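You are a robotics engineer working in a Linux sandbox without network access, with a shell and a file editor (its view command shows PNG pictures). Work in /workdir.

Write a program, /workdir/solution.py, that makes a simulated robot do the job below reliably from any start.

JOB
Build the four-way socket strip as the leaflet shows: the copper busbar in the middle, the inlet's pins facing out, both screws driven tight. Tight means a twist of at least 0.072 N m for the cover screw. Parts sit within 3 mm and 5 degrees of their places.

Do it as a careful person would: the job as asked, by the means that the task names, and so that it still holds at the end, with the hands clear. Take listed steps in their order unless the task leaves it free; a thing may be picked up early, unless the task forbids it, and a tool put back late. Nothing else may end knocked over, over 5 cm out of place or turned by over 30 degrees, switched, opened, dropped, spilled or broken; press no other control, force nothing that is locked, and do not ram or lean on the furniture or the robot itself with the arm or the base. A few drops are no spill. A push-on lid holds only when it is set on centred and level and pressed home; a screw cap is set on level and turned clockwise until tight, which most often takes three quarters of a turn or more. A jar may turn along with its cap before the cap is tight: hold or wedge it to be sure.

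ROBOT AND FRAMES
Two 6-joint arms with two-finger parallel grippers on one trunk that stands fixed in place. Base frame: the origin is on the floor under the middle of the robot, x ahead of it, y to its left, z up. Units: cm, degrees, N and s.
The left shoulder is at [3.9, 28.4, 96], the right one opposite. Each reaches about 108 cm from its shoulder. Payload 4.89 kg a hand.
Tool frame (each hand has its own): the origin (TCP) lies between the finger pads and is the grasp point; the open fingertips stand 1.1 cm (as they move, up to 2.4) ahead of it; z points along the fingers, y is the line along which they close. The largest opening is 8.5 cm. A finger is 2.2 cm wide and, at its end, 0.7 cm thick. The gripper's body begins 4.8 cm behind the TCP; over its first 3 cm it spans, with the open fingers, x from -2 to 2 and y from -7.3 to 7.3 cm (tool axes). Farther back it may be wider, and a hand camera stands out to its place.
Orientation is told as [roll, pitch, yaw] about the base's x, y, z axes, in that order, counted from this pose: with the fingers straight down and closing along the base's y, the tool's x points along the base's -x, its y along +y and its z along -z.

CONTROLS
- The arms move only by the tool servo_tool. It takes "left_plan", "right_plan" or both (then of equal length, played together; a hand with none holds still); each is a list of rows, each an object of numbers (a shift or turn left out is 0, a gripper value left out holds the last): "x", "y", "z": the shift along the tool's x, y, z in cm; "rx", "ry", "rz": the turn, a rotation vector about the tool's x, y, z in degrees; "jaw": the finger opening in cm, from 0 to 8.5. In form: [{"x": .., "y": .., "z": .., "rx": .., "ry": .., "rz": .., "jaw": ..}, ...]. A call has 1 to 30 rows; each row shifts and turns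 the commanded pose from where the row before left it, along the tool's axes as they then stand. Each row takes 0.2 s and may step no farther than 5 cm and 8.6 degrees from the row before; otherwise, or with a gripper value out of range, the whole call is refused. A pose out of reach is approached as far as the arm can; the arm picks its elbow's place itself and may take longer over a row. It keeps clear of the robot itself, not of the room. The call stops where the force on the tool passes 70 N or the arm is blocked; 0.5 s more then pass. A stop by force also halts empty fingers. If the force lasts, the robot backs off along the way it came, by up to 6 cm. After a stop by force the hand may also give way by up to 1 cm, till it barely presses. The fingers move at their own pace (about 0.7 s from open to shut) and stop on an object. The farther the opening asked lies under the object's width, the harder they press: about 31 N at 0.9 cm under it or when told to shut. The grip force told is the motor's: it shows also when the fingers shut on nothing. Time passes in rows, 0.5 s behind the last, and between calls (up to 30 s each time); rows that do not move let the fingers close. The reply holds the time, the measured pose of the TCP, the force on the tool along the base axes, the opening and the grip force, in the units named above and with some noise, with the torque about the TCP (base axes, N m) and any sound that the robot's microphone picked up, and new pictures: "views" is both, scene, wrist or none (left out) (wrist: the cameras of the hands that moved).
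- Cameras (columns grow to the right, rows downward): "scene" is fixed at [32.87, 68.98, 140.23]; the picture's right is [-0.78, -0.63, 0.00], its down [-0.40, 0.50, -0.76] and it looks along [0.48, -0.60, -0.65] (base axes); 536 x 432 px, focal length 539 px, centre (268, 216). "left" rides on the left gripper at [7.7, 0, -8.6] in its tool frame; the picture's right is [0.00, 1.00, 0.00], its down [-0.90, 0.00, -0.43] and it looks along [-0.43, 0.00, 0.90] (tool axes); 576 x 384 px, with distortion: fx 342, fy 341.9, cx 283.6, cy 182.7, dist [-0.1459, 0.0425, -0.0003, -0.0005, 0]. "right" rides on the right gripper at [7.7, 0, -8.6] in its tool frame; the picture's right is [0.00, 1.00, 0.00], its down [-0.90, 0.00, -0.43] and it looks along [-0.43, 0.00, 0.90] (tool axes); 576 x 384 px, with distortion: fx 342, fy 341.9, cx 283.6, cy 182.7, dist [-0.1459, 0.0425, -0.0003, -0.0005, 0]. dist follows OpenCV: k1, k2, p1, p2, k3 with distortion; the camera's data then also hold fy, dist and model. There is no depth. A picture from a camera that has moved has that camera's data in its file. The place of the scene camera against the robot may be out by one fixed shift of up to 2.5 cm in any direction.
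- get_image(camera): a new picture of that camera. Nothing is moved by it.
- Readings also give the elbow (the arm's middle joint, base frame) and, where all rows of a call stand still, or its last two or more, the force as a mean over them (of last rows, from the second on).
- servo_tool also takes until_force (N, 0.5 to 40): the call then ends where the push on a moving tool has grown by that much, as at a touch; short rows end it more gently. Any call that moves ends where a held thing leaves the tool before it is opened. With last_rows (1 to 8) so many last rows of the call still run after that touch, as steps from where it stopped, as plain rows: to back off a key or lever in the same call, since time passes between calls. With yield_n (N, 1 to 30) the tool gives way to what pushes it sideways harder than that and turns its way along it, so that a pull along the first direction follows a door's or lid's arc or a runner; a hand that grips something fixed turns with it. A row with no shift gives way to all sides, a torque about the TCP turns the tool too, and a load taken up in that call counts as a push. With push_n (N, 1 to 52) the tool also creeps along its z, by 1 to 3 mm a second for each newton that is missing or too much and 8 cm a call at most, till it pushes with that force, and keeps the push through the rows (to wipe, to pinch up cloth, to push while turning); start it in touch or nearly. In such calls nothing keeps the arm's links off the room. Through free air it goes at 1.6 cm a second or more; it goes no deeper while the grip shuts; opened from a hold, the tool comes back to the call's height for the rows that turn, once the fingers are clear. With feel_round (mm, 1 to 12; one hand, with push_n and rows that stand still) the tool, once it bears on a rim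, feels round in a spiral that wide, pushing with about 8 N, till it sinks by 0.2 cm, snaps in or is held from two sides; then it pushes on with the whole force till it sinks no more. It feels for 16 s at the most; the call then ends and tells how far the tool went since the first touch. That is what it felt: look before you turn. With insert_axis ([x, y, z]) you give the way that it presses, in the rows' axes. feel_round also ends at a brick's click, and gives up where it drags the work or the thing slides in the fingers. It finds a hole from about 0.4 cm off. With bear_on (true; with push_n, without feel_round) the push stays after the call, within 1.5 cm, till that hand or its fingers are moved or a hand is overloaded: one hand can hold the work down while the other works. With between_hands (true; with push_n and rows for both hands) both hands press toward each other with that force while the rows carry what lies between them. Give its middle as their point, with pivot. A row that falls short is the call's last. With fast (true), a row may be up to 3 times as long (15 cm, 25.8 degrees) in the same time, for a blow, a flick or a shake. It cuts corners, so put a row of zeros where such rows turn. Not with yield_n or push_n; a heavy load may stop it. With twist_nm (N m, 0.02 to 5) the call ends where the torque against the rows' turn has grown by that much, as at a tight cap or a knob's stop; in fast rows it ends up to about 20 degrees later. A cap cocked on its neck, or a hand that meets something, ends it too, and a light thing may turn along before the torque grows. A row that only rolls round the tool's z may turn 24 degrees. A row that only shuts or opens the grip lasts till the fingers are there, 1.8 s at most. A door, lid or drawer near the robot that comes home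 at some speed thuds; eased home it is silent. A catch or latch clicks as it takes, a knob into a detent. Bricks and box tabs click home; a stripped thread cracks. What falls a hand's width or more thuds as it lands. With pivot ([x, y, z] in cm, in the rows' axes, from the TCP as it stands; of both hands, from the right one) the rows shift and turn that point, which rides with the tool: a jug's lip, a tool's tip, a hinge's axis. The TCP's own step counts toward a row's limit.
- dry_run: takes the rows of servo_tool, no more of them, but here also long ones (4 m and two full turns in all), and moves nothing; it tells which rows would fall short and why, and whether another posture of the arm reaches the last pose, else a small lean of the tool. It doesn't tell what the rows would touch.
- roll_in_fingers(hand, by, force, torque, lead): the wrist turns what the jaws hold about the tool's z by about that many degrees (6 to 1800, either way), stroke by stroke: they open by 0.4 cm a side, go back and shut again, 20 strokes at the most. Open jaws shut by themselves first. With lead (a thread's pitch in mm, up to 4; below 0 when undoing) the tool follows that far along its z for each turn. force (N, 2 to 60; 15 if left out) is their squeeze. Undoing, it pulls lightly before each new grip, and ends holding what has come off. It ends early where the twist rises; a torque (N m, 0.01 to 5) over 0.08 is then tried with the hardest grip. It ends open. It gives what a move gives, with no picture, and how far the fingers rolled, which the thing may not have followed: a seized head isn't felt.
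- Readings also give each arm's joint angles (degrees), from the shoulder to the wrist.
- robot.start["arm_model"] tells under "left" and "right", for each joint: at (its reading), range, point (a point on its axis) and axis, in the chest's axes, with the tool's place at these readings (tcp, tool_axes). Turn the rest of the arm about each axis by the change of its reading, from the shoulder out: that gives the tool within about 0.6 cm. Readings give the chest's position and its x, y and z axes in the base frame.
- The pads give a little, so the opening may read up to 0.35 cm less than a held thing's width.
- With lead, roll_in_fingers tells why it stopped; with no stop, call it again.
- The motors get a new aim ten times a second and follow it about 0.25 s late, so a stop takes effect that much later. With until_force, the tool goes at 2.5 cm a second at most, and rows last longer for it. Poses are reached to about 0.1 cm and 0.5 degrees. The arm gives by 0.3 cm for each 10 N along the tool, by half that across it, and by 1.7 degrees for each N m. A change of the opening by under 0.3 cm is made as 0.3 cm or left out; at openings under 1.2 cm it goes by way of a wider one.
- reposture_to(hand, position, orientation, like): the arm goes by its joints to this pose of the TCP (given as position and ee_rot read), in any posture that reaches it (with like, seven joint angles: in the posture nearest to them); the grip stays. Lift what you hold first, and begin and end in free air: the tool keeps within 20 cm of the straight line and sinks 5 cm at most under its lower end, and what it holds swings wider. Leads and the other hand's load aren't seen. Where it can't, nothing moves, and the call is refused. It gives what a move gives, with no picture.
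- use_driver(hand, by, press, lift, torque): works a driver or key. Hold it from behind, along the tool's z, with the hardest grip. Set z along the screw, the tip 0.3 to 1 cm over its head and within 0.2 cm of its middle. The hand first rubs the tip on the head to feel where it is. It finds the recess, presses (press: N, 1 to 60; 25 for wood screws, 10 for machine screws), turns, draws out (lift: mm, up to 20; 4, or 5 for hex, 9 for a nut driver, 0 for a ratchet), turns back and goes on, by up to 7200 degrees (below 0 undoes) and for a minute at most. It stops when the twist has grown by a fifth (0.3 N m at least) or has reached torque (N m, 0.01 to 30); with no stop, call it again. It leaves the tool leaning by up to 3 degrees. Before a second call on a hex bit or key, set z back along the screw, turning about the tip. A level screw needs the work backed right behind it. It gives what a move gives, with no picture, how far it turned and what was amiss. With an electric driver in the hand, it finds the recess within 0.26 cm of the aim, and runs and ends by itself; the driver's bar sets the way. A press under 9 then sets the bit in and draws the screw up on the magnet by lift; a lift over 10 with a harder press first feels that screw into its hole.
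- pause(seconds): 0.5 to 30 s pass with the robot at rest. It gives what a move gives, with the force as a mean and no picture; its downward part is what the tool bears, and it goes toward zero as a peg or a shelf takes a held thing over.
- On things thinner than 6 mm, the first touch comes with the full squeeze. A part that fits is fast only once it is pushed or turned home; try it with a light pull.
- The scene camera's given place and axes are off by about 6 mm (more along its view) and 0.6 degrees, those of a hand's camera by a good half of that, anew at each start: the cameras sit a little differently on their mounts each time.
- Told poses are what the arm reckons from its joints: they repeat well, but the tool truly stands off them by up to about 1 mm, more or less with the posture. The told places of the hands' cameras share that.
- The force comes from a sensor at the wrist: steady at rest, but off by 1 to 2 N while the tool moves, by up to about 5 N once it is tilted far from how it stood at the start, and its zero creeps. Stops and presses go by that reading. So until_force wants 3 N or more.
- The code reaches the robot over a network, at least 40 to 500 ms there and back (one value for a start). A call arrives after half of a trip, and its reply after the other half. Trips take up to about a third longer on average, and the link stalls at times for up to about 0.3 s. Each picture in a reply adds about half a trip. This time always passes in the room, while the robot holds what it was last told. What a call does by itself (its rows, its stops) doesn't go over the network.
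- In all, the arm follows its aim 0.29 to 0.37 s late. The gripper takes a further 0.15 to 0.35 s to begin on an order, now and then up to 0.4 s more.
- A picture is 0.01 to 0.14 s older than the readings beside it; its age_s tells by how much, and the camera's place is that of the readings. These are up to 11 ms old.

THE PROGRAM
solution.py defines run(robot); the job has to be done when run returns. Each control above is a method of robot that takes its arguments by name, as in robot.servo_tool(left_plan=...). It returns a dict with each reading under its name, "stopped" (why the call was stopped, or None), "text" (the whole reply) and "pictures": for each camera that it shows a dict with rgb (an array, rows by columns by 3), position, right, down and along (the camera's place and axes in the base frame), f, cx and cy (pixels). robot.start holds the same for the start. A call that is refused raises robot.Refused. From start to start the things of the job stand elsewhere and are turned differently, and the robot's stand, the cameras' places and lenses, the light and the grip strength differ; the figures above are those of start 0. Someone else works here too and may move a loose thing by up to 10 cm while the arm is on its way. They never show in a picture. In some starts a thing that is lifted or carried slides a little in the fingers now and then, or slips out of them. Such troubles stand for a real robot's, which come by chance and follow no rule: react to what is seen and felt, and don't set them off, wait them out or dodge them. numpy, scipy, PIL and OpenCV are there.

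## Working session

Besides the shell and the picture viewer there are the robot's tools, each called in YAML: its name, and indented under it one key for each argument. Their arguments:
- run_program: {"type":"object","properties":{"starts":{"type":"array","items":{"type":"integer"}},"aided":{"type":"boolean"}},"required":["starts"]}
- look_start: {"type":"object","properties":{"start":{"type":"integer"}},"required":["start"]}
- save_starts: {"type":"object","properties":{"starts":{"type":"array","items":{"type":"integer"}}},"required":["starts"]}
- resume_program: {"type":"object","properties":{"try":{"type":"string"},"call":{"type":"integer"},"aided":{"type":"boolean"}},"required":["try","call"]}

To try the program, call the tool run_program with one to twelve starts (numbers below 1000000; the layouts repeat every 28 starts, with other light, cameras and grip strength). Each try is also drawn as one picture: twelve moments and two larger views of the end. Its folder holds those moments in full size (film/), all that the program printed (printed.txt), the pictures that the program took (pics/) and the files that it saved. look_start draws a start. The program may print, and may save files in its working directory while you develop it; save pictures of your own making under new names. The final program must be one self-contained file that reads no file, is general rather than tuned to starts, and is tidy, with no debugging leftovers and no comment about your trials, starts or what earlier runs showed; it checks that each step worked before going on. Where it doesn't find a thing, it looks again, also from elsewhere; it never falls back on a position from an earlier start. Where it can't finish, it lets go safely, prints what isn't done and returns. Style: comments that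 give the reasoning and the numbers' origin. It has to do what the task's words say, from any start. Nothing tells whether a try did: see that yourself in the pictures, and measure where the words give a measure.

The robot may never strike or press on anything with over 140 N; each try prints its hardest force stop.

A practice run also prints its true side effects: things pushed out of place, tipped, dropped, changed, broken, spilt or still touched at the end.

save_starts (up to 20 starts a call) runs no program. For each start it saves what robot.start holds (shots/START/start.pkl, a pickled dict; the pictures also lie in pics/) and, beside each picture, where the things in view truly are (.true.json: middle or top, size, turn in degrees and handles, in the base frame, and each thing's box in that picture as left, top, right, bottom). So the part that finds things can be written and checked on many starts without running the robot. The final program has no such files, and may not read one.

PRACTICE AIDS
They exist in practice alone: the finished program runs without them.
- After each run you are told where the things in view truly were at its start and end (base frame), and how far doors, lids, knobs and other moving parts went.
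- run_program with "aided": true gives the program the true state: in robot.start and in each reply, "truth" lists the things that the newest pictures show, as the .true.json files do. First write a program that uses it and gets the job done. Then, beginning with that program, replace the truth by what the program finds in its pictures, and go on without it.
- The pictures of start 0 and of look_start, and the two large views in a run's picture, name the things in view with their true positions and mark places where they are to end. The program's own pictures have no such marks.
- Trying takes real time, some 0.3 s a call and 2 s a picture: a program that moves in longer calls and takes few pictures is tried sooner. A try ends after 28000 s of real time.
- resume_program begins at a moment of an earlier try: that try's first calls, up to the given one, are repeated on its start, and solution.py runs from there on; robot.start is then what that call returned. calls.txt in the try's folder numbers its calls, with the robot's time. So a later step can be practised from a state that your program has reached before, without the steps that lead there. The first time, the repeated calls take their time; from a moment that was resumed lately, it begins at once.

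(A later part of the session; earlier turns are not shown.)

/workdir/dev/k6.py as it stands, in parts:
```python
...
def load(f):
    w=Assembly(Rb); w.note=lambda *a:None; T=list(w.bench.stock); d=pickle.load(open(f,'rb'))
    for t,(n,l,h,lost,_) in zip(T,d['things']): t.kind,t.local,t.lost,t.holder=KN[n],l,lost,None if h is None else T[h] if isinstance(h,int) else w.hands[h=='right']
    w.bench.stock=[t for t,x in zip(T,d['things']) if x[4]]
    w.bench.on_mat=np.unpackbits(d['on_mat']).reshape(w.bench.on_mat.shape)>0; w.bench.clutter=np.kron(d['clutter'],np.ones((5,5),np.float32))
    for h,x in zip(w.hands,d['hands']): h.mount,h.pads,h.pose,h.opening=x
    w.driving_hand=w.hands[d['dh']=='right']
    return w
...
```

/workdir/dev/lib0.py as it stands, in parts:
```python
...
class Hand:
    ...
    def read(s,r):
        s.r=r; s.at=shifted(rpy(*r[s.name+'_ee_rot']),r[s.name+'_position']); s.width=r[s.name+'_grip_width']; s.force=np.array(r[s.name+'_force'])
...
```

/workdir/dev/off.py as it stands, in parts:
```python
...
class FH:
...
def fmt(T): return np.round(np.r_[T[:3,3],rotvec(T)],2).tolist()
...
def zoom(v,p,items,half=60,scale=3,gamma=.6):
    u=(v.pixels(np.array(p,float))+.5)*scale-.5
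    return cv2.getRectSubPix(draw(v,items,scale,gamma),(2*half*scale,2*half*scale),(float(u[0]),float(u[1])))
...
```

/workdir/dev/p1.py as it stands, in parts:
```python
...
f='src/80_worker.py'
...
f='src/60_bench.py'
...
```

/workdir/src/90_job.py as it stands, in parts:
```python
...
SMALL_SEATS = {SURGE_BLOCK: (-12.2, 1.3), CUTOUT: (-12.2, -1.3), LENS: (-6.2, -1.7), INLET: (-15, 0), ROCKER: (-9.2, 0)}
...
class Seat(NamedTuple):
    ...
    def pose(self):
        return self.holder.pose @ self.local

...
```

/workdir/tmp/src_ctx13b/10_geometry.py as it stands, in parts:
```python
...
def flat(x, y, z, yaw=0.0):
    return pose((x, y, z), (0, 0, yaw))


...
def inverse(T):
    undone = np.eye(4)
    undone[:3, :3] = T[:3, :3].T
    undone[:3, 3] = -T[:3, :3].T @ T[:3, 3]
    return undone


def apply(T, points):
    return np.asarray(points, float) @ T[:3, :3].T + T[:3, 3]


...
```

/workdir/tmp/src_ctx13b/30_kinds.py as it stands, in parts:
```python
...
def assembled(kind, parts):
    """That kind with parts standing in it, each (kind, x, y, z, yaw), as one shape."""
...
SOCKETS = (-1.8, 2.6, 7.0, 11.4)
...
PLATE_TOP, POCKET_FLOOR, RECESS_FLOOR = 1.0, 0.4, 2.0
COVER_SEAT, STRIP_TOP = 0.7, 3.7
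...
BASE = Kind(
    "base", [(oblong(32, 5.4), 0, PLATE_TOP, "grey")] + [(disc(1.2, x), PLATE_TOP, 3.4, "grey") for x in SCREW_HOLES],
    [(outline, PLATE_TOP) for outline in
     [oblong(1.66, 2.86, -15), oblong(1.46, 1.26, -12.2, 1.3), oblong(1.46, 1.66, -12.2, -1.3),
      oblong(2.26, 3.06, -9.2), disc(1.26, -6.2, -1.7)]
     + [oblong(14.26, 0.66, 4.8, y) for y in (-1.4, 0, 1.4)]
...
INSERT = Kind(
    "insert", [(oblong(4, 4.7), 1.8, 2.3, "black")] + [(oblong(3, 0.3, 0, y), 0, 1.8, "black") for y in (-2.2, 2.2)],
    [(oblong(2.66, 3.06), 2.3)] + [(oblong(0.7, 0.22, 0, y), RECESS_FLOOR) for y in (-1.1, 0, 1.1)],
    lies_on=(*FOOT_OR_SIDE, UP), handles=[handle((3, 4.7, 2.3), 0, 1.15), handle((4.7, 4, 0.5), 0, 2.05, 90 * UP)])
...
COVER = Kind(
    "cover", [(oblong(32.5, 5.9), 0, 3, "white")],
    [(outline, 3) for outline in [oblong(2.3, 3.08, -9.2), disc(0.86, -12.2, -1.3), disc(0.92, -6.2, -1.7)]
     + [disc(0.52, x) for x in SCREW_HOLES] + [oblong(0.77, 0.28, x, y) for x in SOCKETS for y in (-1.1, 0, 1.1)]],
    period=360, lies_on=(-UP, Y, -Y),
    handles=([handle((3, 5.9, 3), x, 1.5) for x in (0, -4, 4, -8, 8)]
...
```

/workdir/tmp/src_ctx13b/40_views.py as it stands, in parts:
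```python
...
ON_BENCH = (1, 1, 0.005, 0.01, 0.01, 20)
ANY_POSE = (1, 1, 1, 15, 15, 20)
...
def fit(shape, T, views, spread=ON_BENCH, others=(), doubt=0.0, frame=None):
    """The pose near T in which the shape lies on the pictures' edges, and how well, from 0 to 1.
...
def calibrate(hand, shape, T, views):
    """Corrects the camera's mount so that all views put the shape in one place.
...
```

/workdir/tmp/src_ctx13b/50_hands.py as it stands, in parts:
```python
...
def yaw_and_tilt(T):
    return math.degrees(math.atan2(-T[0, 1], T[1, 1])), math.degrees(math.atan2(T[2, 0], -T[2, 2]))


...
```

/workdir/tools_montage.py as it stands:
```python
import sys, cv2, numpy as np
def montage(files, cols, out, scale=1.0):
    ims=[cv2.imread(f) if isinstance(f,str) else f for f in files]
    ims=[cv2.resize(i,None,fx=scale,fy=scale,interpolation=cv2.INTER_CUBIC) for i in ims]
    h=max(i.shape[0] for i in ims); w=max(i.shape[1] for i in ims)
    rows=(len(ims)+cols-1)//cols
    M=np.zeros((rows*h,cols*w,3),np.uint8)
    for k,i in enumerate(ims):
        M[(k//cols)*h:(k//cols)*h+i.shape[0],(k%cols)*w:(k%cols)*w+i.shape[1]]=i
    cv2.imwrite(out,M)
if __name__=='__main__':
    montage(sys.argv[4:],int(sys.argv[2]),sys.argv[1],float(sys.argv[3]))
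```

run_program:
  starts: [201,202,203,204,205,206,207,208,209]

```text
start 201: the program ran to its end; ended at 2068 s after 660 calls; force stops 0; side effects: none; picture: runs/067_start201/film.png
truly, at the start (base frame, cm): strip base middle [70.7, -13.5, 75.7], turned -121.0 degrees; brass busbar middle [70.0, 19.7, 75.2], turned -90.0 degrees; copper busbar middle [88.9, 14.0, 74.8], turned 21.0 degrees; brass busbar middle [73.6, 19.7, 75.2], turned -90.0 degrees; socket insert middle [95.2, 36.8, 75.1], turned -140.0 degrees; safety shutter middle [77.6, -33.1, 74.5], turned 161.0 degrees; socket insert middle [84.7, 21.7, 75.1], turned 159.0 degrees; safety shutter middle [63.3, -33.2, 74.5], turned -76.0 degrees; socket insert middle [71.8, 44.6, 75.1], turned 151.0 degrees; safety shutter middle [64.1, -38.5, 74.5], turned 133.0 degrees; socket insert middle [99.6, 23.1, 75.1], turned -70.0 degrees; safety shutter middle [71.3, -32.1, 74.5], turned -91.0 degrees; power inlet middle [62.8, -43.8, 75.2], turned -3.0 degrees; overload cutout middle [72.8, -40.5, 75.8], turned -101.0 degrees; surge block middle [93.5, -13.5, 75.1], turned 68.0 degrees; rocker unit middle [75.5, -45.3, 75.9], turned 3.0 degrees
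truly, at the end (base frame, cm): strip base middle [70.5, -13.6, 75.7], turned -121.0 degrees; brass busbar middle [66.9, -17.0, 75.2], turned -121.0 degrees; copper busbar middle [68.1, -17.7, 75.2], turned 59.0 degrees; brass busbar middle [69.2, -18.4, 75.2], turned -121.0 degrees; socket insert middle [66.9, -19.6, 75.5], turned -121.0 degrees; safety shutter middle [69.2, -15.8, 76.9], turned -121.0 degrees; socket insert middle [64.7, -23.4, 75.5], turned 59.0 degrees; safety shutter middle [67.0, -19.5, 76.9], turned -121.0 degrees; socket insert middle [69.2, -15.8, 75.5], turned -121.0 degrees; safety shutter middle [71.4, -12.0, 76.9], turned -121.0 degrees; rocker unit middle [75.3, -5.7, 76.4], turned 60.0 degrees; strip cover middle [70.5, -13.5, 76.3], turned -121.0 degrees; cover screw middle [73.7, -8.3, 77.1], turned -168.0 degrees
Setback in fitting the insert: the insert is not in the jaws as it should be
Setback in fitting the insert: the insert is not in the jaws as it should be
A screw is tight: it resists 0.13 N m after 4.4 turns.
A screw is tight: it resists 0.13 N m after 5.6 turns.
The strip is built, and the screwdriver is back in its block.

start 202: the program ran to its end; ended at 2616 s after 795 calls; force stops 0; side effects: none; picture: runs/067_start202/film.png
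truly, at the start (base frame, cm): strip base middle [81.4, -1.5, 75.7], turned -92.0 degrees; brass busbar middle [65.4, 24.2, 75.2], turned -80.0 degrees; copper busbar middle [91.7, 44.7, 74.8], turned 75.0 degrees; brass busbar middle [68.9, 24.8, 75.2], turned -80.0 degrees; socket insert middle [89.0, 20.2, 75.1], turned -159.0 degrees; safety shutter middle [70.8, -32.3, 74.5], turned 112.0 degrees; socket insert middle [83.7, 43.1, 75.1], turned -57.0 degrees; safety shutter middle [69.9, -20.4, 74.5], turned -89.0 degrees; socket insert middle [66.0, 8.1, 75.1], turned 61.0 degrees; safety shutter middle [73.9, 10.8, 74.5], turned 57.0 degrees; socket insert middle [92.4, 28.0, 75.1], turned -100.0 degrees; safety shutter middle [81.5, -21.9, 74.5], turned -78.0 degrees; power inlet middle [69.4, -37.5, 75.2], turned -18.0 degrees; overload cutout middle [87.7, -2.9, 75.8], turned 79.0 degrees; surge block middle [85.9, -22.2, 75.1], turned 39.0 degrees; rocker unit middle [70.5, -25.8, 75.9], turned -165.0 degrees
truly, at the end (base frame, cm): strip base middle [81.4, -1.6, 75.7], turned -92.0 degrees; safety shutter middle [80.9, -13.0, 76.9], turned 88.0 degrees; safety shutter middle [81.2, -4.1, 76.9], turned -92.0 degrees; safety shutter middle [81.4, 0.2, 76.9], turned -92.0 degrees; power inlet middle [81.9, 13.4, 75.6], turned -92.0 degrees; overload cutout middle [80.5, 10.6, 76.2], turned 88.0 degrees; rocker unit middle [81.7, 7.6, 76.3], turned -92.0 degrees; pilot lens middle [79.9, 4.6, 76.2], turned -149.0 degrees; strip cover middle [81.4, -1.6, 76.2], turned -92.0 degrees; cover screw middle [81.6, 4.6, 76.9], turned 80.0 degrees
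Setback in fitting the insert: the insert is not in the jaws as it should be
Setback in fitting the cutout: stopped in row 4 (right hand): the held thing left the tool; the commanded pose is now the measured one
Setback in fitting the cutout: the hand met something on its way down
Setback in setting a screw in: the screw does not go into its seat
Setback in setting a screw in: stopped in row 12 (left hand): the held thing left the tool; the commanded pose is now the measured one
A screw is tight: it resists 0.13 N m after 5.9 turns.
A screw is tight: it resists 0.13 N m after 6.0 turns.
The strip is built, and the screwdriver is back in its block.

start 203: the program ran to its end; ended at 2109 s after 646 calls; force stops 0; side effects: none; picture: runs/067_start203/film.png
truly, at the start (base frame, cm): strip base middle [77.2, -9.3, 75.7], turned -90.0 degrees; brass busbar middle [60.1, 17.8, 74.8], turned -107.0 degrees; copper busbar middle [64.6, -8.5, 74.8], turned -146.0 degrees; brass busbar middle [72.0, 18.1, 75.2], turned -86.0 degrees; socket insert middle [86.6, 32.9, 75.1], turned -9.0 degrees; safety shutter middle [71.6, -54.6, 74.5], turned -125.0 degrees; socket insert middle [82.4, 19.8, 75.1], turned -114.0 degrees; safety shutter middle [73.5, -46.6, 74.5], turned -99.0 degrees; socket insert middle [65.4, 0.2, 75.1], turned -101.0 degrees; safety shutter middle [71.9, -33.7, 74.5], turned 6.0 degrees; socket insert middle [86.5, 10.2, 75.1], turned 94.0 degrees; safety shutter middle [82.0, -41.1, 74.5], turned -102.0 degrees; power inlet middle [62.4, -31.6, 75.2], turned 77.0 degrees; overload cutout middle [72.7, -29.7, 75.8], turned 90.0 degrees; surge block middle [62.6, -16.2, 75.1], turned -70.0 degrees; rocker unit middle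 [95.0, -13.1, 75.9], turned -90.0 degrees
truly, at the end (base frame, cm): strip base middle [77.2, -9.4, 75.7], turned -91.0 degrees; brass busbar middle [78.5, -14.2, 75.2], turned -91.0 degrees; copper busbar middle [77.1, -14.1, 75.2], turned -91.0 degrees; brass busbar middle [75.7, -14.1, 75.2], turned -91.0 degrees; socket insert middle [77.3, -7.5, 75.5], turned -91.0 degrees; socket insert middle [77.1, -16.4, 75.5], turned -91.0 degrees; safety shutter middle [77.1, -20.7, 76.9], turned 89.0 degrees; socket insert middle [77.2, -11.9, 75.5], turned 89.0 degrees; overload cutout middle [76.1, 2.9, 76.2], turned 89.0 degrees; surge block middle [78.8, 2.8, 75.5], turned -91.0 degrees; rocker unit middle [77.4, -0.1, 76.3], turned -91.0 degrees; pilot lens middle [75.6, -3.1, 76.2], turned -54.0 degrees; strip cover middle [77.2, -9.3, 76.2], turned -91.0 degrees; cover screw middle [77.3, -3.2, 76.9], turned -84.0 degrees
A screw is tight: it resists 0.13 N m after 6.2 turns.
A screw is tight: it resists 0.13 N m after 6.1 turns.
The strip is built, and the screwdriver is back in its block.

start 204: the program ran to its end; ended at 3143 s after 939 calls; force stops 0; side effects: none; picture: runs/067_start204/film.png
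truly, at the start (base frame, cm): strip base middle [74.2, -0.3, 75.7], turned -54.0 degrees; brass busbar middle [64.8, 30.3, 74.8], turned 72.0 degrees; copper busbar middle [76.6, 49.1, 74.8], turned -158.0 degrees; brass busbar middle [75.6, 33.9, 75.2], turned -88.0 degrees; socket insert middle [101.6, 36.0, 75.1], turned -136.0 degrees; safety shutter middle [66.1, -31.6, 74.5], turned -35.0 degrees; socket insert middle [88.9, 24.8, 75.1], turned 79.0 degrees; safety shutter middle [85.0, -22.8, 74.5], turned 145.0 degrees; socket insert middle [90.0, 43.3, 75.1], turned 109.0 degrees; safety shutter middle [71.0, -43.5, 74.5], turned -31.0 degrees; socket insert middle [76.2, 18.2, 75.1], turned 101.0 degrees; safety shutter middle [65.3, -18.1, 74.5], turned -89.0 degrees; power inlet middle [76.7, -20.7, 75.2], turned 79.0 degrees; overload cutout middle [87.4, -37.3, 75.8], turned -70.0 degrees; surge block middle [77.8, -29.3, 75.1], turned 5.0 degrees; rocker unit middle [70.4, -25.5, 75.9], turned 103.0 degrees
truly, at the end (base frame, cm): strip base middle [74.2, -0.4, 75.7], turned -54.0 degrees; safety shutter middle [73.1, 1.0, 76.9], turned -54.0 degrees; safety shutter middle [75.7, -2.5, 76.9], turned 126.0 degrees; rocker unit middle [68.7, 7.0, 76.3], turned 126.0 degrees; strip cover middle [74.1, -0.4, 76.2], turned -54.0 degrees
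Setback in fitting the shutter: stopped in row 7 (right hand): the held thing left the tool; the commanded pose is now the measured one
Setback in fitting the shutter: stopped in row 7 (right hand): the held thing left the tool; the commanded pose is now the measured one
Setback in fitting the rocker: the rocker is no longer where it was
Setback in fitting the cover: the cover is no longer where it was
Setback in setting a screw in: no hand can take the screw where it lies
Setback in setting a screw in: no hand can take the screw where it lies
Setback in setting a screw in: no hand can take the screw where it lies
Setback in setting a screw in: no hand can take the screw where it lies
Setback in setting a screw in: no hand can take the screw where it lies
Setback in setting a screw in: stopped in row 6 (right hand): the held thing left the tool; the commanded pose is now the measured one
Setback in setting a screw in: the screw does not go into its seat
A screw is tight: it resists 0.13 N m after 5.6 turns.
A screw is tight: it resists 0.13 N m after 6.1 turns.
The strip is built, and the screwdriver is back in its block.

start 205: the program ran to its end; ended at 2078 s after 641 calls; force stops 0; side effects: none; picture: runs/067_start205/film.png
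truly, at the start (base frame, cm): strip base middle [74.6, -8.1, 75.7], turned -92.0 degrees; brass busbar middle [66.6, 23.5, 75.2], turned -85.0 degrees; copper busbar middle [82.1, 14.6, 74.8], turned 33.0 degrees; brass busbar middle [70.2, 23.8, 75.2], turned -85.0 degrees; socket insert middle [64.6, 4.9, 75.1], turned 34.0 degrees; safety shutter middle [59.1, -19.0, 74.5], turned -175.0 degrees; socket insert middle [90.3, 38.4, 75.1], turned -6.0 degrees; safety shutter middle [99.3, -30.3, 74.5], turned -120.0 degrees; socket insert middle [59.7, 18.0, 75.1], turned 1.0 degrees; safety shutter middle [80.3, -28.9, 74.5], turned 93.0 degrees; socket insert middle [82.1, 25.7, 75.1], turned -164.0 degrees; safety shutter middle [63.0, -36.8, 74.5], turned -122.0 degrees; power inlet middle [71.6, -29.2, 75.2], turned -159.0 degrees; overload cutout middle [65.8, -46.6, 75.8], turned 161.0 degrees; surge block middle [72.8, -41.9, 75.1], turned 57.0 degrees; rocker unit middle [58.8, -31.0, 75.9], turned -166.0 degrees
truly, at the end (base frame, cm): strip base middle [74.6, -7.1, 75.7], turned -94.0 degrees; socket insert middle [73.9, -18.5, 75.5], turned 86.0 degrees; safety shutter middle [73.8, -18.5, 76.9], turned -94.0 degrees; socket insert middle [74.4, -9.7, 75.5], turned -94.0 degrees; safety shutter middle [74.6, -5.3, 76.9], turned -94.0 degrees; socket insert middle [74.7, -5.4, 75.5], turned -94.0 degrees; safety shutter middle [74.4, -9.8, 76.9], turned 86.0 degrees; socket insert middle [74.1, -14.1, 75.5], turned 86.0 degrees; safety shutter middle [74.1, -14.1, 76.9], turned -94.0 degrees; power inlet middle [75.6, 7.8, 75.6], turned -94.0 degrees; overload cutout middle [74.1, 5.1, 76.2], turned -93.0 degrees; surge block middle [76.7,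 5.0, 75.5], turned 86.0 degrees; rocker unit middle [75.2, 2.0, 76.3], turned -94.0 degrees; pilot lens middle [73.3, -0.8, 76.2], turned 178.0 degrees; strip cover middle [74.6, -7.1, 76.2], turned -94.0 degrees; cover screw middle [75.0, -0.9, 76.9], turned -115.0 degrees
A screw is tight: it resists 0.13 N m after 5.9 turns.
A screw is tight: it resists 0.13 N m after 5.9 turns.
The strip is built, and the screwdriver is back in its block.

start 206: the program ran to its end; ended at 2032 s after 620 calls; force stops 0; side effects: none; picture: runs/067_start206/film.png
truly, at the start (base frame, cm): strip base middle [69.9, -11.6, 75.7], turned 89.0 degrees; brass busbar middle [66.2, 16.8, 75.2], turned -105.0 degrees; copper busbar middle [91.2, 22.2, 74.8], turned 91.0 degrees; brass busbar middle [69.7, 15.9, 75.2], turned -105.0 degrees; socket insert middle [83.3, 28.2, 75.1], turned 97.0 degrees; safety shutter middle [82.5, -32.3, 74.5], turned -27.0 degrees; socket insert middle [90.9, 8.5, 75.1], turned -73.0 degrees; safety shutter middle [67.5, -47.4, 74.5], turned -122.0 degrees; socket insert middle [103.9, 26.3, 75.1], turned -66.0 degrees; safety shutter middle [75.0, -48.5, 74.5], turned 172.0 degrees; socket insert middle [83.2, 1.1, 75.1], turned 169.0 degrees; safety shutter middle [67.2, -33.2, 74.5], turned -62.0 degrees; power inlet middle [82.3, -19.0, 75.2], turned 90.0 degrees; overload cutout middle [75.7, -33.2, 75.8], turned 53.0 degrees; surge block middle [86.7, -32.0, 75.1], turned 81.0 degrees; rocker unit middle [82.8, -39.8, 75.9], turned 46.0 degrees
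truly, at the end (base frame, cm): strip base middle [70.0, -11.5, 75.7], turned 89.0 degrees; safety shutter middle [70.1, -9.0, 76.9], turned -91.0 degrees; safety shutter middle [70.1, -13.3, 76.9], turned -91.0 degrees; power inlet middle [69.9, -26.5, 75.6], turned 89.0 degrees; rocker unit middle [69.9, -20.7, 76.3], turned 89.0 degrees; pilot lens middle [71.7, -17.7, 76.2], turned -100.0 degrees; strip cover middle [70.0, -11.5, 76.2], turned 89.0 degrees; cover screw middle [70.3, 3.1, 76.9], turned 95.0 degrees; cover screw middle [69.9, -17.7, 76.9], turned 92.0 degrees
A screw is tight: it resists 0.13 N m after 6.3 turns.
A screw is tight: it resists 0.13 N m after 6.2 turns.
The strip is built, and the screwdriver is back in its block.

start 207: the program ran to its end; ended at 2278 s after 666 calls; force stops 0; side effects: none; picture: runs/067_start207/film.png
truly, at the start (base frame, cm): strip base middle [75.3, -7.5, 75.7], turned -91.0 degrees; brass busbar middle [60.6, 18.8, 74.8], turned 81.0 degrees; copper busbar middle [75.5, 31.5, 74.8], turned -92.0 degrees; brass busbar middle [70.1, 21.5, 75.2], turned -84.0 degrees; socket insert middle [82.3, 46.8, 75.1], turned 103.0 degrees; safety shutter middle [60.2, 4.0, 74.5], turned 125.0 degrees; socket insert middle [80.2, 14.5, 75.1], turned 99.0 degrees; safety shutter middle [64.0, -52.7, 74.5], turned -169.0 degrees; socket insert middle [83.8, 33.2, 75.1], turned -1.0 degrees; safety shutter middle [106.8, -24.7, 74.5], turned -162.0 degrees; socket insert middle [66.8, 1.1, 75.1], turned -29.0 degrees; safety shutter middle [73.3, -31.8, 74.5], turned -117.0 degrees; power inlet middle [62.9, -16.6, 75.2], turned 168.0 degrees; overload cutout middle [59.8, -34.9, 75.8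], turned 124.0 degrees; surge block middle [80.6, -40.3, 75.1], turned 170.0 degrees; rocker unit middle [65.5, -42.5, 75.9], turned 142.0 degrees
truly, at the end (base frame, cm): strip base middle [75.3, -7.9, 75.7], turned -91.0 degrees; socket insert middle [75.4, -6.1, 75.5], turned 89.0 degrees; safety shutter middle [75.4, -6.1, 76.9], turned -91.0 degrees; power inlet middle [75.5, 7.2, 75.6], turned -91.0 degrees; overload cutout middle [74.2, 4.3, 76.2], turned 89.0 degrees; surge block middle [76.8, 4.4, 75.5], turned -91.0 degrees; rocker unit middle [75.4, 1.3, 76.3], turned 89.0 degrees; pilot lens middle [73.7, -1.7, 76.2], turned -78.0 degrees; strip cover middle [75.3, -7.9, 76.2], turned -91.0 degrees; cover screw middle [75.4, -1.7, 76.9], turned -141.0 degrees
Setback in fitting the insert: the insert is no longer where it was
A screw is tight: it resists 0.13 N m after 5.9 turns.
A screw is tight: it resists 0.13 N m after 6.2 turns.
The strip is built, and the screwdriver is back in its block.

start 208: the program ran to its end; ended at 2135 s after 710 calls; force stops 0; side effects: none; picture: runs/067_start208/film.png
truly, at the start (base frame, cm): strip base middle [75.8, -7.0, 75.7], turned -90.0 degrees; brass busbar middle [62.0, 25.9, 75.2], turned -106.0 degrees; copper busbar middle [93.1, 32.1, 74.8], turned -92.0 degrees; brass busbar middle [65.5, 24.9, 75.2], turned -106.0 degrees; socket insert middle [61.6, 10.8, 75.1], turned -29.0 degrees; safety shutter middle [68.9, -14.8, 74.5], turned 170.0 degrees; socket insert middle [81.0, 18.0, 75.1], turned -24.0 degrees; safety shutter middle [79.8, -33.5, 74.5], turned 176.0 degrees; socket insert middle [66.2, 0.2, 75.1], turned 128.0 degrees; safety shutter middle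 [80.4, -43.1, 74.5], turned 45.0 degrees; socket insert middle [90.9, 13.7, 75.1], turned -161.0 degrees; safety shutter middle [74.3, -32.7, 74.5], turned -85.0 degrees; power inlet middle [81.7, -27.4, 75.2], turned 45.0 degrees; overload cutout middle [71.7, -51.2, 75.8], turned 89.0 degrees; surge block middle [69.9, -30.1, 75.1], turned 104.0 degrees; rocker unit middle [60.5, -10.2, 75.9], turned 114.0 degrees
truly, at the end (base frame, cm): strip base middle [76.1, -7.0, 75.7], turned -90.0 degrees; brass busbar middle [77.5, -11.8, 75.2], turned -90.0 degrees; copper busbar middle [76.1, -11.8, 75.2], turned -90.0 degrees; brass busbar middle [74.7, -11.8, 75.2], turned -90.0 degrees; socket insert middle [76.2, -5.3, 75.5], turned -91.0 degrees; safety shutter middle [76.2, -5.2, 76.9], turned 90.0 degrees; socket insert middle [76.1, -9.6, 75.5], turned -90.0 degrees; power inlet middle [76.2, 8.0, 75.6], turned -91.0 degrees; overload cutout middle [74.9, 5.2, 76.2], turned 90.0 degrees; surge block middle [77.5, 5.1, 75.5], turned 90.0 degrees; rocker unit middle [76.2, 2.2, 76.3], turned 90.0 degrees; pilot lens middle [74.5, -0.8, 76.2], turned -102.0 degrees; strip cover middle [76.2, -7.1, 76.2], turned -90.0 degrees; cover screw middle [76.1, -21.7, 76.9], turned -84.0 degrees; cover screw middle [76.2, -0.8, 76.9], turned -110.0 degrees
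Setback in fitting the insert: the insert is not in the jaws as it should be
Setback in fitting the rocker: the rocker has shifted in the fingers
Setback in setting a screw in: no hand can take the screw where it lies
Setback in setting a screw in: no hand can take the screw where it lies
Setback in setting a screw in: no hand can take the screw where it lies
Setback in setting a screw in: no hand can take the screw where it lies
A screw is tight: it resists 0.13 N m after 6.3 turns.
A screw is tight: it resists 0.13 N m after 6.3 turns.
The strip is built, and the screwdriver is back in its block.

start 209: the program ran to its end; ended at 2177 s after 676 calls; force stops 0; side effects: none; picture: runs/067_start209/film.png
truly, at the start (base frame, cm): strip base middle [70.0, -2.0, 75.7], turned -53.0 degrees; brass busbar middle [59.7, 22.8, 75.2], turned -94.0 degrees; copper busbar middle [66.9, 22.4, 75.2], turned -94.0 degrees; brass busbar middle [63.3, 22.6, 75.2], turned -94.0 degrees; socket insert middle [79.6, 26.6, 75.1], turned -139.0 degrees; safety shutter middle [61.4, -48.5, 74.5], turned 133.0 degrees; socket insert middle [87.8, 26.6, 75.1], turned -38.0 degrees; safety shutter middle [63.9, -31.0, 74.5], turned 5.0 degrees; socket insert middle [100.3, 22.7, 75.1], turned -65.0 degrees; safety shutter middle [77.8, -28.5, 74.5], turned 92.0 degrees; socket insert middle [64.5, 39.3, 75.1], turned 112.0 degrees; safety shutter middle [78.5, -40.6, 74.5], turned -90.0 degrees; power inlet middle [67.3, -26.3, 75.2], turned -77.0 degrees; overload cutout middle [60.9, -26.8, 75.8], turned 41.0 degrees; surge block middle [98.3, -5.1, 75.1], turned -116.0 degrees; rocker unit middle [69.4, -40.4, 75.9], turned -91.0 degrees
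truly, at the end (base frame, cm): strip base middle [70.1, -2.0, 75.7], turned -54.0 degrees; safety shutter middle [74.2, -7.7, 76.9], turned 126.0 degrees; safety shutter middle [76.8, -11.2, 76.9], turned -54.0 degrees; rocker unit middle [64.7, 5.4, 76.3], turned -54.0 degrees; strip cover middle [70.1, -2.0, 76.2], turned -54.0 degrees; cover screw middle [78.8, -13.9, 76.9], turned 120.0 degrees
Setback in fitting the insert: the insert is not in the jaws as it should be
A screw is tight: it resists 0.13 N m after 6.4 turns.
A screw is tight: it resists 0.13 N m after 6.3 turns.
The strip is built, and the screwdriver is back in its block.
```

```bash
cd /workdir; cd runs/067_start201; grep -n use_driver calls.txt | head -3; ls pics | grep png | tr '\n' ' ' | cut -c1000-; cat pics/$(ls pics | grep json | tail -1)
```

```text
612:612 1740.2 s use_driver
613:613 1789.4 s use_driver
614:614 1795.9 s use_driver
310_right.png 313_right.png 324_right.png 326_right.png 328_right.png 330_right.png 338_right.png 341_right.png 350_right.png 352_right.png 355_right.png 357_right.png 364_right.png 367_right.png 378_right.png 380_right.png 382_right.png 384_right.png 391_right.png 394_right.png 405_right.png 407_right.png 409_right.png 411_right.png 418_right.png 422_right.png 428_right.png 430_right.png 432_right.png 434_right.png 441_right.png 445_right.png 454_right.png 456_right.png 458_right.png 460_right.png 468_right.png 471_right.png 477_right.png 479_right.png 481_right.png 483_right.png 490_right.png 494_right.png 503_right.png 505_right.png 507_right.png 509_right.png 516_right.png 520_right.png 526_right.png 528_right.png 530_right.png 532_right.png 534_right.png 536_right.png 538_right.png 540_right.png 542_right.png 545_right.png 552_right.png 565_right.png 567_right.png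 569_right.png 571_right.png 584_right.png 591_right.png 594_right.png 605_right.png 607_right.png 609_right.png 611_right.png 623_right.png 630_right.png 633_right.png 645_right.png 647_right.png 649_right.png 651_right.png 658_right.png 676_right.png 697_right.png 700_right.png 712_right.png 714_right.png 716_right.png 
{"position": [85.48, -56.95, 100.19], "right": [-1.0, 0.0004, 0.0039], "down": [0.0021, 0.9019, 0.4319], "along": [-0.0034, 0.4319, -0.9019], "f": 342.0, "cx": 283.6, "cy": 182.7, "fy": 341.9, "dist": [-0.1459, 0.0425, -0.0003, -0.0005, 0], "model": "radial", "age_s": 0.047}
```

```bash
cd /workdir; cmp solution.py tmp/final_v1.py && echo same; python3 - <<'E'
import cv2,numpy as np
P='/workdir/runs/067_start201/pics/'
ns=[526,532,534,536,538,540,542,545,552,565,567,569,571,584,591,594]
ims=[]
for n in ns:
    im=cv2.resize(cv2.imread(P+f'{n}_right.png'),(384,256)); cv2.putText(im,str(n),(5,20),0,.6,(0,255,255),2); ims.append(im)
cv2.imwrite('/workdir/tmp/a.png',np.vstack([np.hstack(ims[i:i+4]) for i in range(0,16,4)]))
E
```

```text
same
```

View /workdir/tmp/a.png

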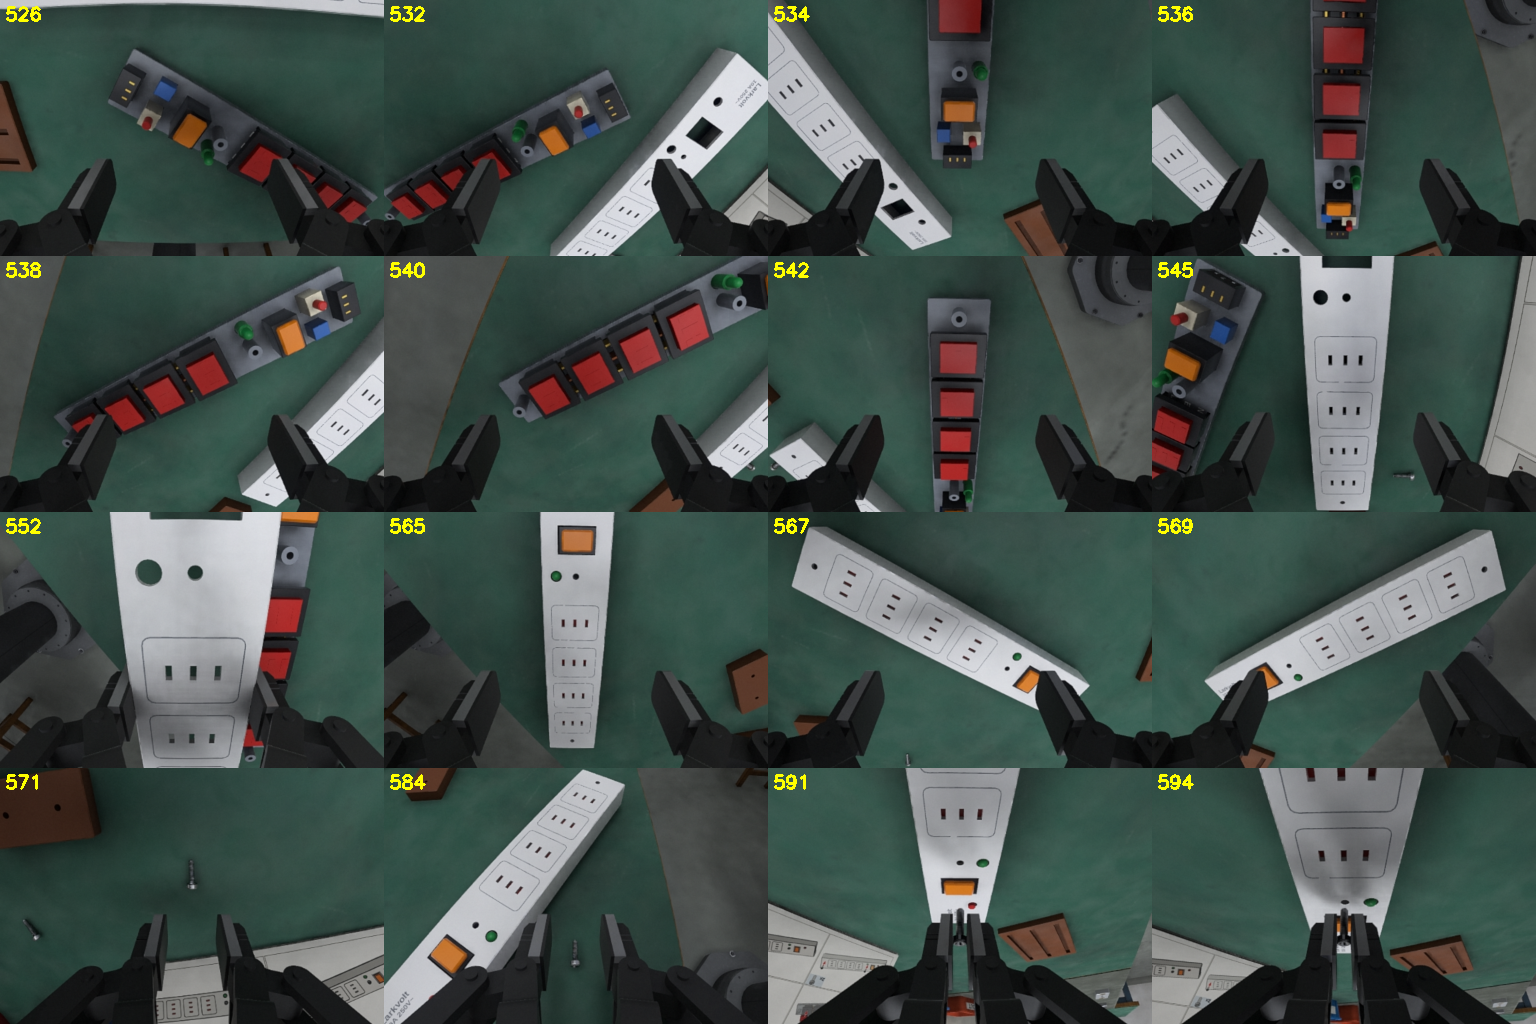

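```bash
cd /workdir; export OMP_NUM_THREADS=1 OPENBLAS_NUM_THREADS=1; cat > dev/tidy.py <<'E'
exec(open('/workdir/dev/off.py').read())
import os,re
class Run:
    def __init__(s,run,base):
        s.d=f'/workdir/runs/{run}/pics/'; s.names=sorted((int(f.split('_')[0]),f.split('_')[1][:-4]) for f in os.listdir(s.d) if f.endswith('.png') and not f.startswith('000'))
        s.H={}
        for h in ('left','right'):
            H=s.H[h]=FH(h)
            st=json.load(open(s.d+f'000_{h}.json')) if os.path.exists(s.d+f'000_{h}.json') else None
        vs=[s.view(n) for n,_ in s.names[8:20]]
        for h in ('right','left'): calibrate(s.H[h],BASE,base,[v for v in vs if v.hand.name==h])
    def view(s,n,opening=8.5):
        h=dict(s.names)[n]; p=json.load(open(s.d+f'{n:03d}_{h}.json')); p['rgb']=cv2.imread(s.d+f'{n:03d}_{h}.png')[:,:,::-1].copy()
        s.H[h].opening=opening; return s.H[h].view(p)
    def first_drive(s): return next(int(l.split()[0]) for l in open(s.d+'../calls.txt') if 'use_driver' in l)
RUNS={200:('066',72,-17.7,-91,72.0,-17.8,-92),201:('067',70.7,-13.5,-121,70.5,-13.5,-121),202:('067',81.4,-1.5,-92,81.4,-1.6,-92),203:('067',77.2,-9.3,-90,77.2,-9.3,-91),204:('067',74.2,-.3,-54,74.1,-.4,-54),205:('067',74.6,-8.1,-92,74.6,-7.1,-94),206:('067',69.9,-11.6,89,70,-11.5,89),207:('067',75.3,-7.5,-91,75.3,-7.9,-91),208:('067',75.8,-7,-90,76.2,-7.1,-90),209:('067',70,-2,-53,70.1,-2,-54)}
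def open_run(s): r=RUNS[s]; return Run(f'{r[0]}_start{s}',flat(r[1],r[2],74,r[3]))
E
cat > dev/k24.py <<'E'
exec(open('/workdir/dev/tidy.py').read())
R=open_run(201); B=flat(70.7,-13.5,74,-121)
vs=[R.view(n) for n in (526,528,530,532,534,536,538)]
sh=assembled(BASE,tuple((k,*p,POCKET_FLOOR,0.) for k,p in SMALL_SEATS.items()))
B,q=fit(BASE,B,vs,ON_BENCH,[(k,B@pose((*p,POCKET_FLOOR))) for k,p in SMALL_SEATS.items()]+[(INSERT,B@pose((x,0,.4))) for x in SOCKETS],.5); print('base',q,fmt(B))
for k,p in SMALL_SEATS.items():
    S=B@pose((*p,POCKET_FLOOR)); T,q=fit(k,S,vs,ANY_POSE,[(BASE,B)]+[(o,B@pose((*pp,POCKET_FLOOR))) for o,pp in SMALL_SEATS.items() if o is not k]); print(k.name,round(q,2),fmt(inverse(S)@T))
S=B@pose((0,0,COVER_SEAT))
for ns in ((565,567,569),(605,607,609),(645,647,649)):
    vs=[R.view(n) for n in ns]
    for d in (0,.7):
        T,q=fit(COVER,S,vs,ANY_POSE,(),d); print(ns,round(q,2),fmt(inverse(S)@T),np.round(apply(T,COVER.hull)[:4,2]-74.7,2))
ims=[zoom(R.view(n),apply(S,(-9.2,0,3)),[],50,4,.8) for n in (565,605,607,609)]
cv2.imwrite('/workdir/tmp/a.png',np.hstack(ims))
E
python3 dev/k24.py; sed -n 476,492p runs/067_start201/calls.txt | tr '\n' ';'
```

```text
base 0.6753080191680925 [70.67, -13.66, 74.0, 0.0, 0.0, -121.15]
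surge block 0.61 [0.02, 0.0, -0.03, -0.78, -1.17, -0.15]
cutout 0.71 [-0.0, -0.02, -0.05, -0.5, -0.27, -0.02]
pilot lens 0.53 [0.03, 0.01, -0.01, 1.07, -1.43, -1.95]
inlet 0.81 [0.02, -0.0, -0.04, -0.25, -0.51, 0.07]
rocker 0.55 [0.1, -0.04, 0.01, -0.0, -1.22, -0.37]
(565, 567, 569) 0.91 [-0.03, 0.1, -0.01, 0.06, 0.02, 0.3] [-0.   -0.02 -0.01  0.  ]
(565, 567, 569) 0.91 [-0.03, 0.1, -0.01, 0.06, 0.03, 0.3] [-0.   -0.02 -0.01  0.  ]
(605, 607, 609) 0.94 [0.02, -0.02, -0.0, -0.04, -0.08, 0.91] [-0.02  0.02  0.02 -0.02]
(605, 607, 609) 0.94 [0.03, -0.02, -0.0, -0.04, -0.07, 0.91] [-0.02  0.02  0.02 -0.02]
(645, 647, 649) 0.9 [0.08, 0.1, 0.11, 2.64, 0.35, 0.69] [ 0.07 -0.13  0.15  0.34]
(645, 647, 649) 0.9 [0.08, 0.1, 0.1, 2.64, 0.35, 0.69] [ 0.06 -0.12  0.15  0.34]
476 1319.5 s servo_tool;477 1324.6 s servo_tool;478 1325.7 s servo_tool;479 1328.0 s servo_tool;480 1329.1 s servo_tool;481 1334.2 s servo_tool;482 1335.2 s servo_tool;483 1337.4 s servo_tool;484 1338.5 s servo_tool;485 1343.6 s servo_tool;486 1344.6 s servo_tool;487 1346.6 s servo_tool;488 1347.7 s servo_tool;489 1352.8 s servo_tool;490 1353.9 s servo_tool;491 1363.2 s servo_tool;492 1364.2 s servo_tool;
```

View /workdir/tmp/a.png

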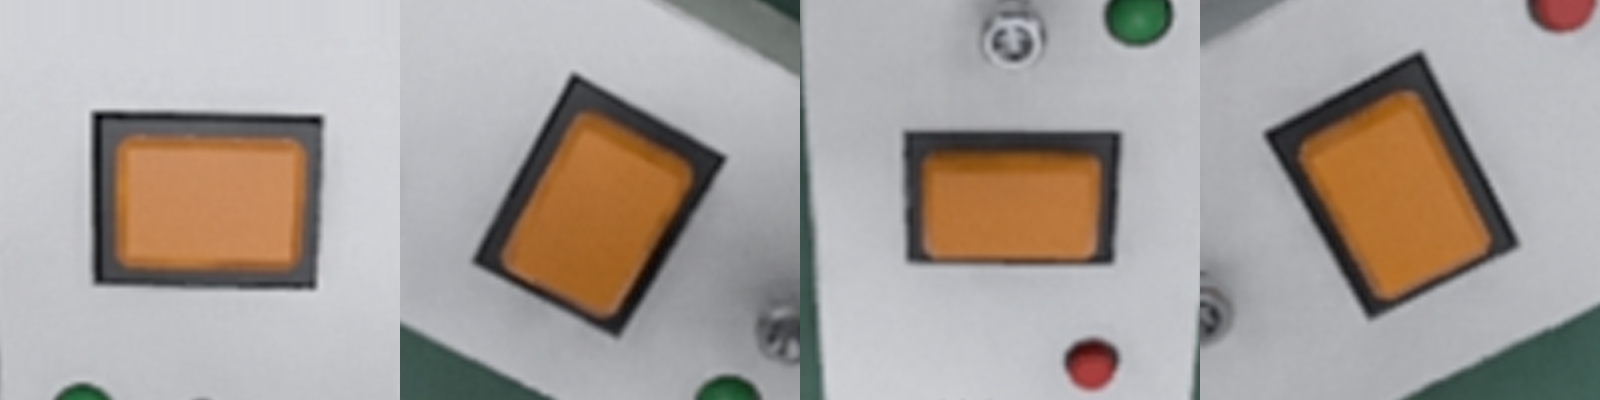

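```bash
cd /workdir; export OMP_NUM_THREADS=1 OPENBLAS_NUM_THREADS=1; cat > dev/k25.py <<'E'
exec(open('/workdir/dev/tidy.py').read())
for s in (204,208):
    ref=pickle.load(open(f'/workdir/tmp/found{s%28}.pkl','rb')); print(s,[(n,np.round(T[:2,3],1).tolist(),round(yaw_and_tilt(T)[0])) for n,T in ref if n in('screw','cover','screw block',"screwdriver's block")])
    R=open_run(s); fd=R.first_drive(); out=[]
    for n,h in R.names:
        if fd-(290 if s==204 else 170)<n<fd:
            p=json.load(open(R.d+f'{n:03d}_{h}.json')); a=np.array(p['along']); c=np.array(p['position']); x=c+a*(74-c[2])/a[2]
            out.append(f'{n}{h[0]}({x[0]:.0f},{x[1]:.0f},h{c[2]-74:.0f})')
    print(' '.join(out))
E
python3 dev/k25.py
```

```text
204 [('cover', [91.9, 2.2], -89), ("screwdriver's block", [94.1, -33.4], -5), ('screw block', [93.0, -23.0], 90), ('screw', [98.6, 5.8], 81), ('screw', [86.6, -29.7], 46)]
602l(69,-5,h19) 617l(73,0,h24) 619l(74,-2,h24) 621l(75,1,h24) 624l(99,7,h22) 626l(99,7,h16) 628l(98,7,h22) 631l(98,7,h22) 633l(98,6,h16) 636l(99,7,h22) 639l(99,8,h22) 641l(99,7,h16) 644l(98,7,h22) 647l(98,7,h22) 649l(98,7,h16) 652l(99,8,h22) 655l(99,8,h22) 657l(99,7,h16) 659l(98,7,h22) 661l(72,36,h39) 663l(72,10,h39) 665l(95,10,h38) 667l(95,36,h38) 670r(72,-44,h39) 672r(72,-16,h39) 674r(96,-16,h38) 676r(96,-44,h38) 679r(65,8,h20) 681r(65,8,h20) 683r(65,8,h20) 686l(68,44,h39) 688l(68,18,h39) 690l(92,18,h38) 692l(92,43,h38) 695r(68,-36,h39) 697r(69,-8,h39) 699r(92,-9,h38) 701r(92,-36,h38) 703r(88,-29,h22) 705r(87,-29,h20) 707r(87,-29,h20) 711l(101,-5,h10) 724r(77,-12,h20) 731r(64,10,h15) 734r(67,7,h12) 748l(69,3,h21) 750l(73,4,h21) 752l(70,7,h21) 755r(93,-24,h21) 764r(88,-29,h22) 766r(87,-29,h16) 768r(87,-29,h22) 771l(72,36,h39) 773l(72,10,h39) 775l(95,10,h38) 777l(96,36,h38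) 780r(71,-44,h39) 782r(72,-16,h39) 784r(96,-16,h38) 787r(96,-44,h38) 789r(65,8,h20) 791r(65,8,h20) 793r(65,8,h20) 796l(68,44,h38) 798l(68,18,h39) 800l(92,17,h38) 802l(92,43,h38) 805r(68,-36,h38) 807r(68,-8,h39) 809r(92,-9,h38) 811r(92,-37,h38) 813r(63,10,h20) 815r(63,11,h20) 817r(63,10,h20) 821l(68,28,h38) 823l(68,2,h39) 825l(92,3,h38) 827l(92,28,h38) 830r(68,-52,h39) 832r(69,-24,h39) 834r(92,-24,h38) 836r(92,-51,h38) 838r(88,-29,h20) 840r(88,-28,h20) 842r(88,-29,h22) 844r(95,-23,h21) 856r(72,-9,h18) 869r(77,-14,h20) 876r(76,-8,h15) 886r(76,-15,h20) 888r(76,-15,h22)
208 [('cover', [87.3, -7.0], -90), ("screwdriver's block", [93.9, -46.0], 34), ('screw block', [87.9, -33.0], 90), ('screw', [94.1, -24.7], -78), ('screw', [82.8, -3.5], 175)]
495l(76,2,h17) 498l(76,3,h14) 507l(68,2,h22) 509l(68,2,h22) 511l(68,2,h22) 513l(69,2,h19) 521l(76,3,h17) 524l(76,1,h14) 531l(76,3,h20) 533l(76,1,h20) 535l(75,2,h20) 537l(75,4,h22) 540l(76,5,h22) 543r(77,-7,h21) 546r(76,-8,h21) 548r(75,-17,h21) 550r(77,-16,h21) 552r(87,-8,h18) 559r(69,-8,h19) 573r(76,-8,h24) 576r(77,-6,h24) 578r(75,-6,h24) 580r(95,-26,h18) 592r(72,-8,h20) 600r(76,8,h15) 603r(77,3,h12) 622r(77,-1,h22) 624r(76,1,h21) 626r(78,-2,h21) 629r(82,-3,h22) 631r(82,-3,h21) 633r(82,-3,h21) 637r(82,-4,h22) 639r(82,-3,h21) 641r(82,-4,h21) 644r(82,-3,h22) 646r(82,-4,h21) 648r(82,-4,h21) 651r(82,-4,h22) 653r(82,-3,h21) 655r(82,-3,h21) 657r(82,-3,h18)
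```

```bash
cd /workdir; export OMP_NUM_THREADS=1 OPENBLAS_NUM_THREADS=1; python3 - <<'E'
import cv2,numpy as np,glob
ims=[]
for s,ns in ((208,[629,633,655,657]),(204,[624,626,659,711]),(204,[703,755,764,844])):
  for n in ns:
    im=cv2.resize(cv2.imread(glob.glob(f'/workdir/runs/067_start{s}/pics/{n}_*.png')[0]),(432,288)); cv2.putText(im,f'{s}:{n}',(5,20),0,.6,(0,255,255),2); ims.append(im)
cv2.imwrite('/workdir/tmp/a.png',np.vstack([np.hstack(ims[i:i+4]) for i in range(0,12,4)]))
E
cat dev/plan1.py
```

```text
exec(open('/workdir/dev/off.py').read())
class Rb: start=_st; Refused=KeyError
def world(s):
    w=Assembly(Rb); w.note=lambda *a:None
    for n,T in pickle.load(open(f'/workdir/tmp/found{s}.pkl','rb')): next(t for t in w.bench.all(KN[n]) if t.lost).put(T)
    r=np.load(f'/workdir/tmp/room{s}.npz'); w.bench.on_mat,w.bench.clutter=r['on_mat'],r['clutter']
    w.line=[]; w.driving_hand=w.hands[1]; dr=w.driver; dr.put(dr.pose,w.block); w.travel=lambda *a:None
    def drive(screw,seat):
        hand=w.driving_hand
        if dr.holder is not hand: w.fetch(dr, lambda: plan_grasp(w.bench, [hand], dr, DRIVER.alike(raised(dr.pose, 5)), (0,)),[hand])
    w.drive=drive
    def take(thing,g,lift=True):
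        if thing.first_taken_at is None: thing.first_taken_at=thing.pose
        T=thing.pose@g.tool; w.g=g; w.desc=f'{g.hand.name[0]}{yaw_and_tilt(T)[1]:.0f}'
        sk=length(rotvec(inverse(T@g.held)@thing.pose))
        if abs(sk)>3: w.desc+=f's{sk:.0f}'
        w.last=g.hand; g.hand.pose=T; thing.put(T@g.held,g.hand); return True
    def set_down(thing,goal): d=length(goal[:2,3]-thing.pose[:2,3]); thing.put(goal); w.line.append(f'({thing.kind.name[:2]}{thing.kind.name[-1]}:{w.desc}>{d:.0f})')
    def push_in(part,seat):
        part.put(seat.pose); T=inverse(w.g.held); tip=apply(T,[0,0,tip_reach(w.g.width)])
        if part.kind in (COVER,SCREW) or VERB: w.line.append(f'{part.kind.name[:3]}:{w.desc}'+(f'@{tip[2]:.1f}' if VERB else ''))
    def let_go(thing,goal): w.desc+='S'; set_down(thing,goal)
    w.let_go=let_go
    for h in w.hands: h.go=lambda *a,**k:None
    def attempt(step): step()
    w.take,w.set_down,w.push_in,w.survey,w.attempt=take,set_down,push_in,lambda:None,attempt
    w.look_for=w.free_hands=w.check_parts=lambda *a:None; w.inspect=lambda p,s:p.put(s.pose,s.holder)
    return w
VERB=len(sys.argv)<4
if __name__=='__main__':
  for s in map(int,sys.argv[1:]):
    w=world(s); t=time.time()
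    try: w.work()
    except Setback as e: w.line.append('!!'+str(e))
    print(s,f'{time.time()-t:.0f}s',' '.join(w.line),flush=True)
```

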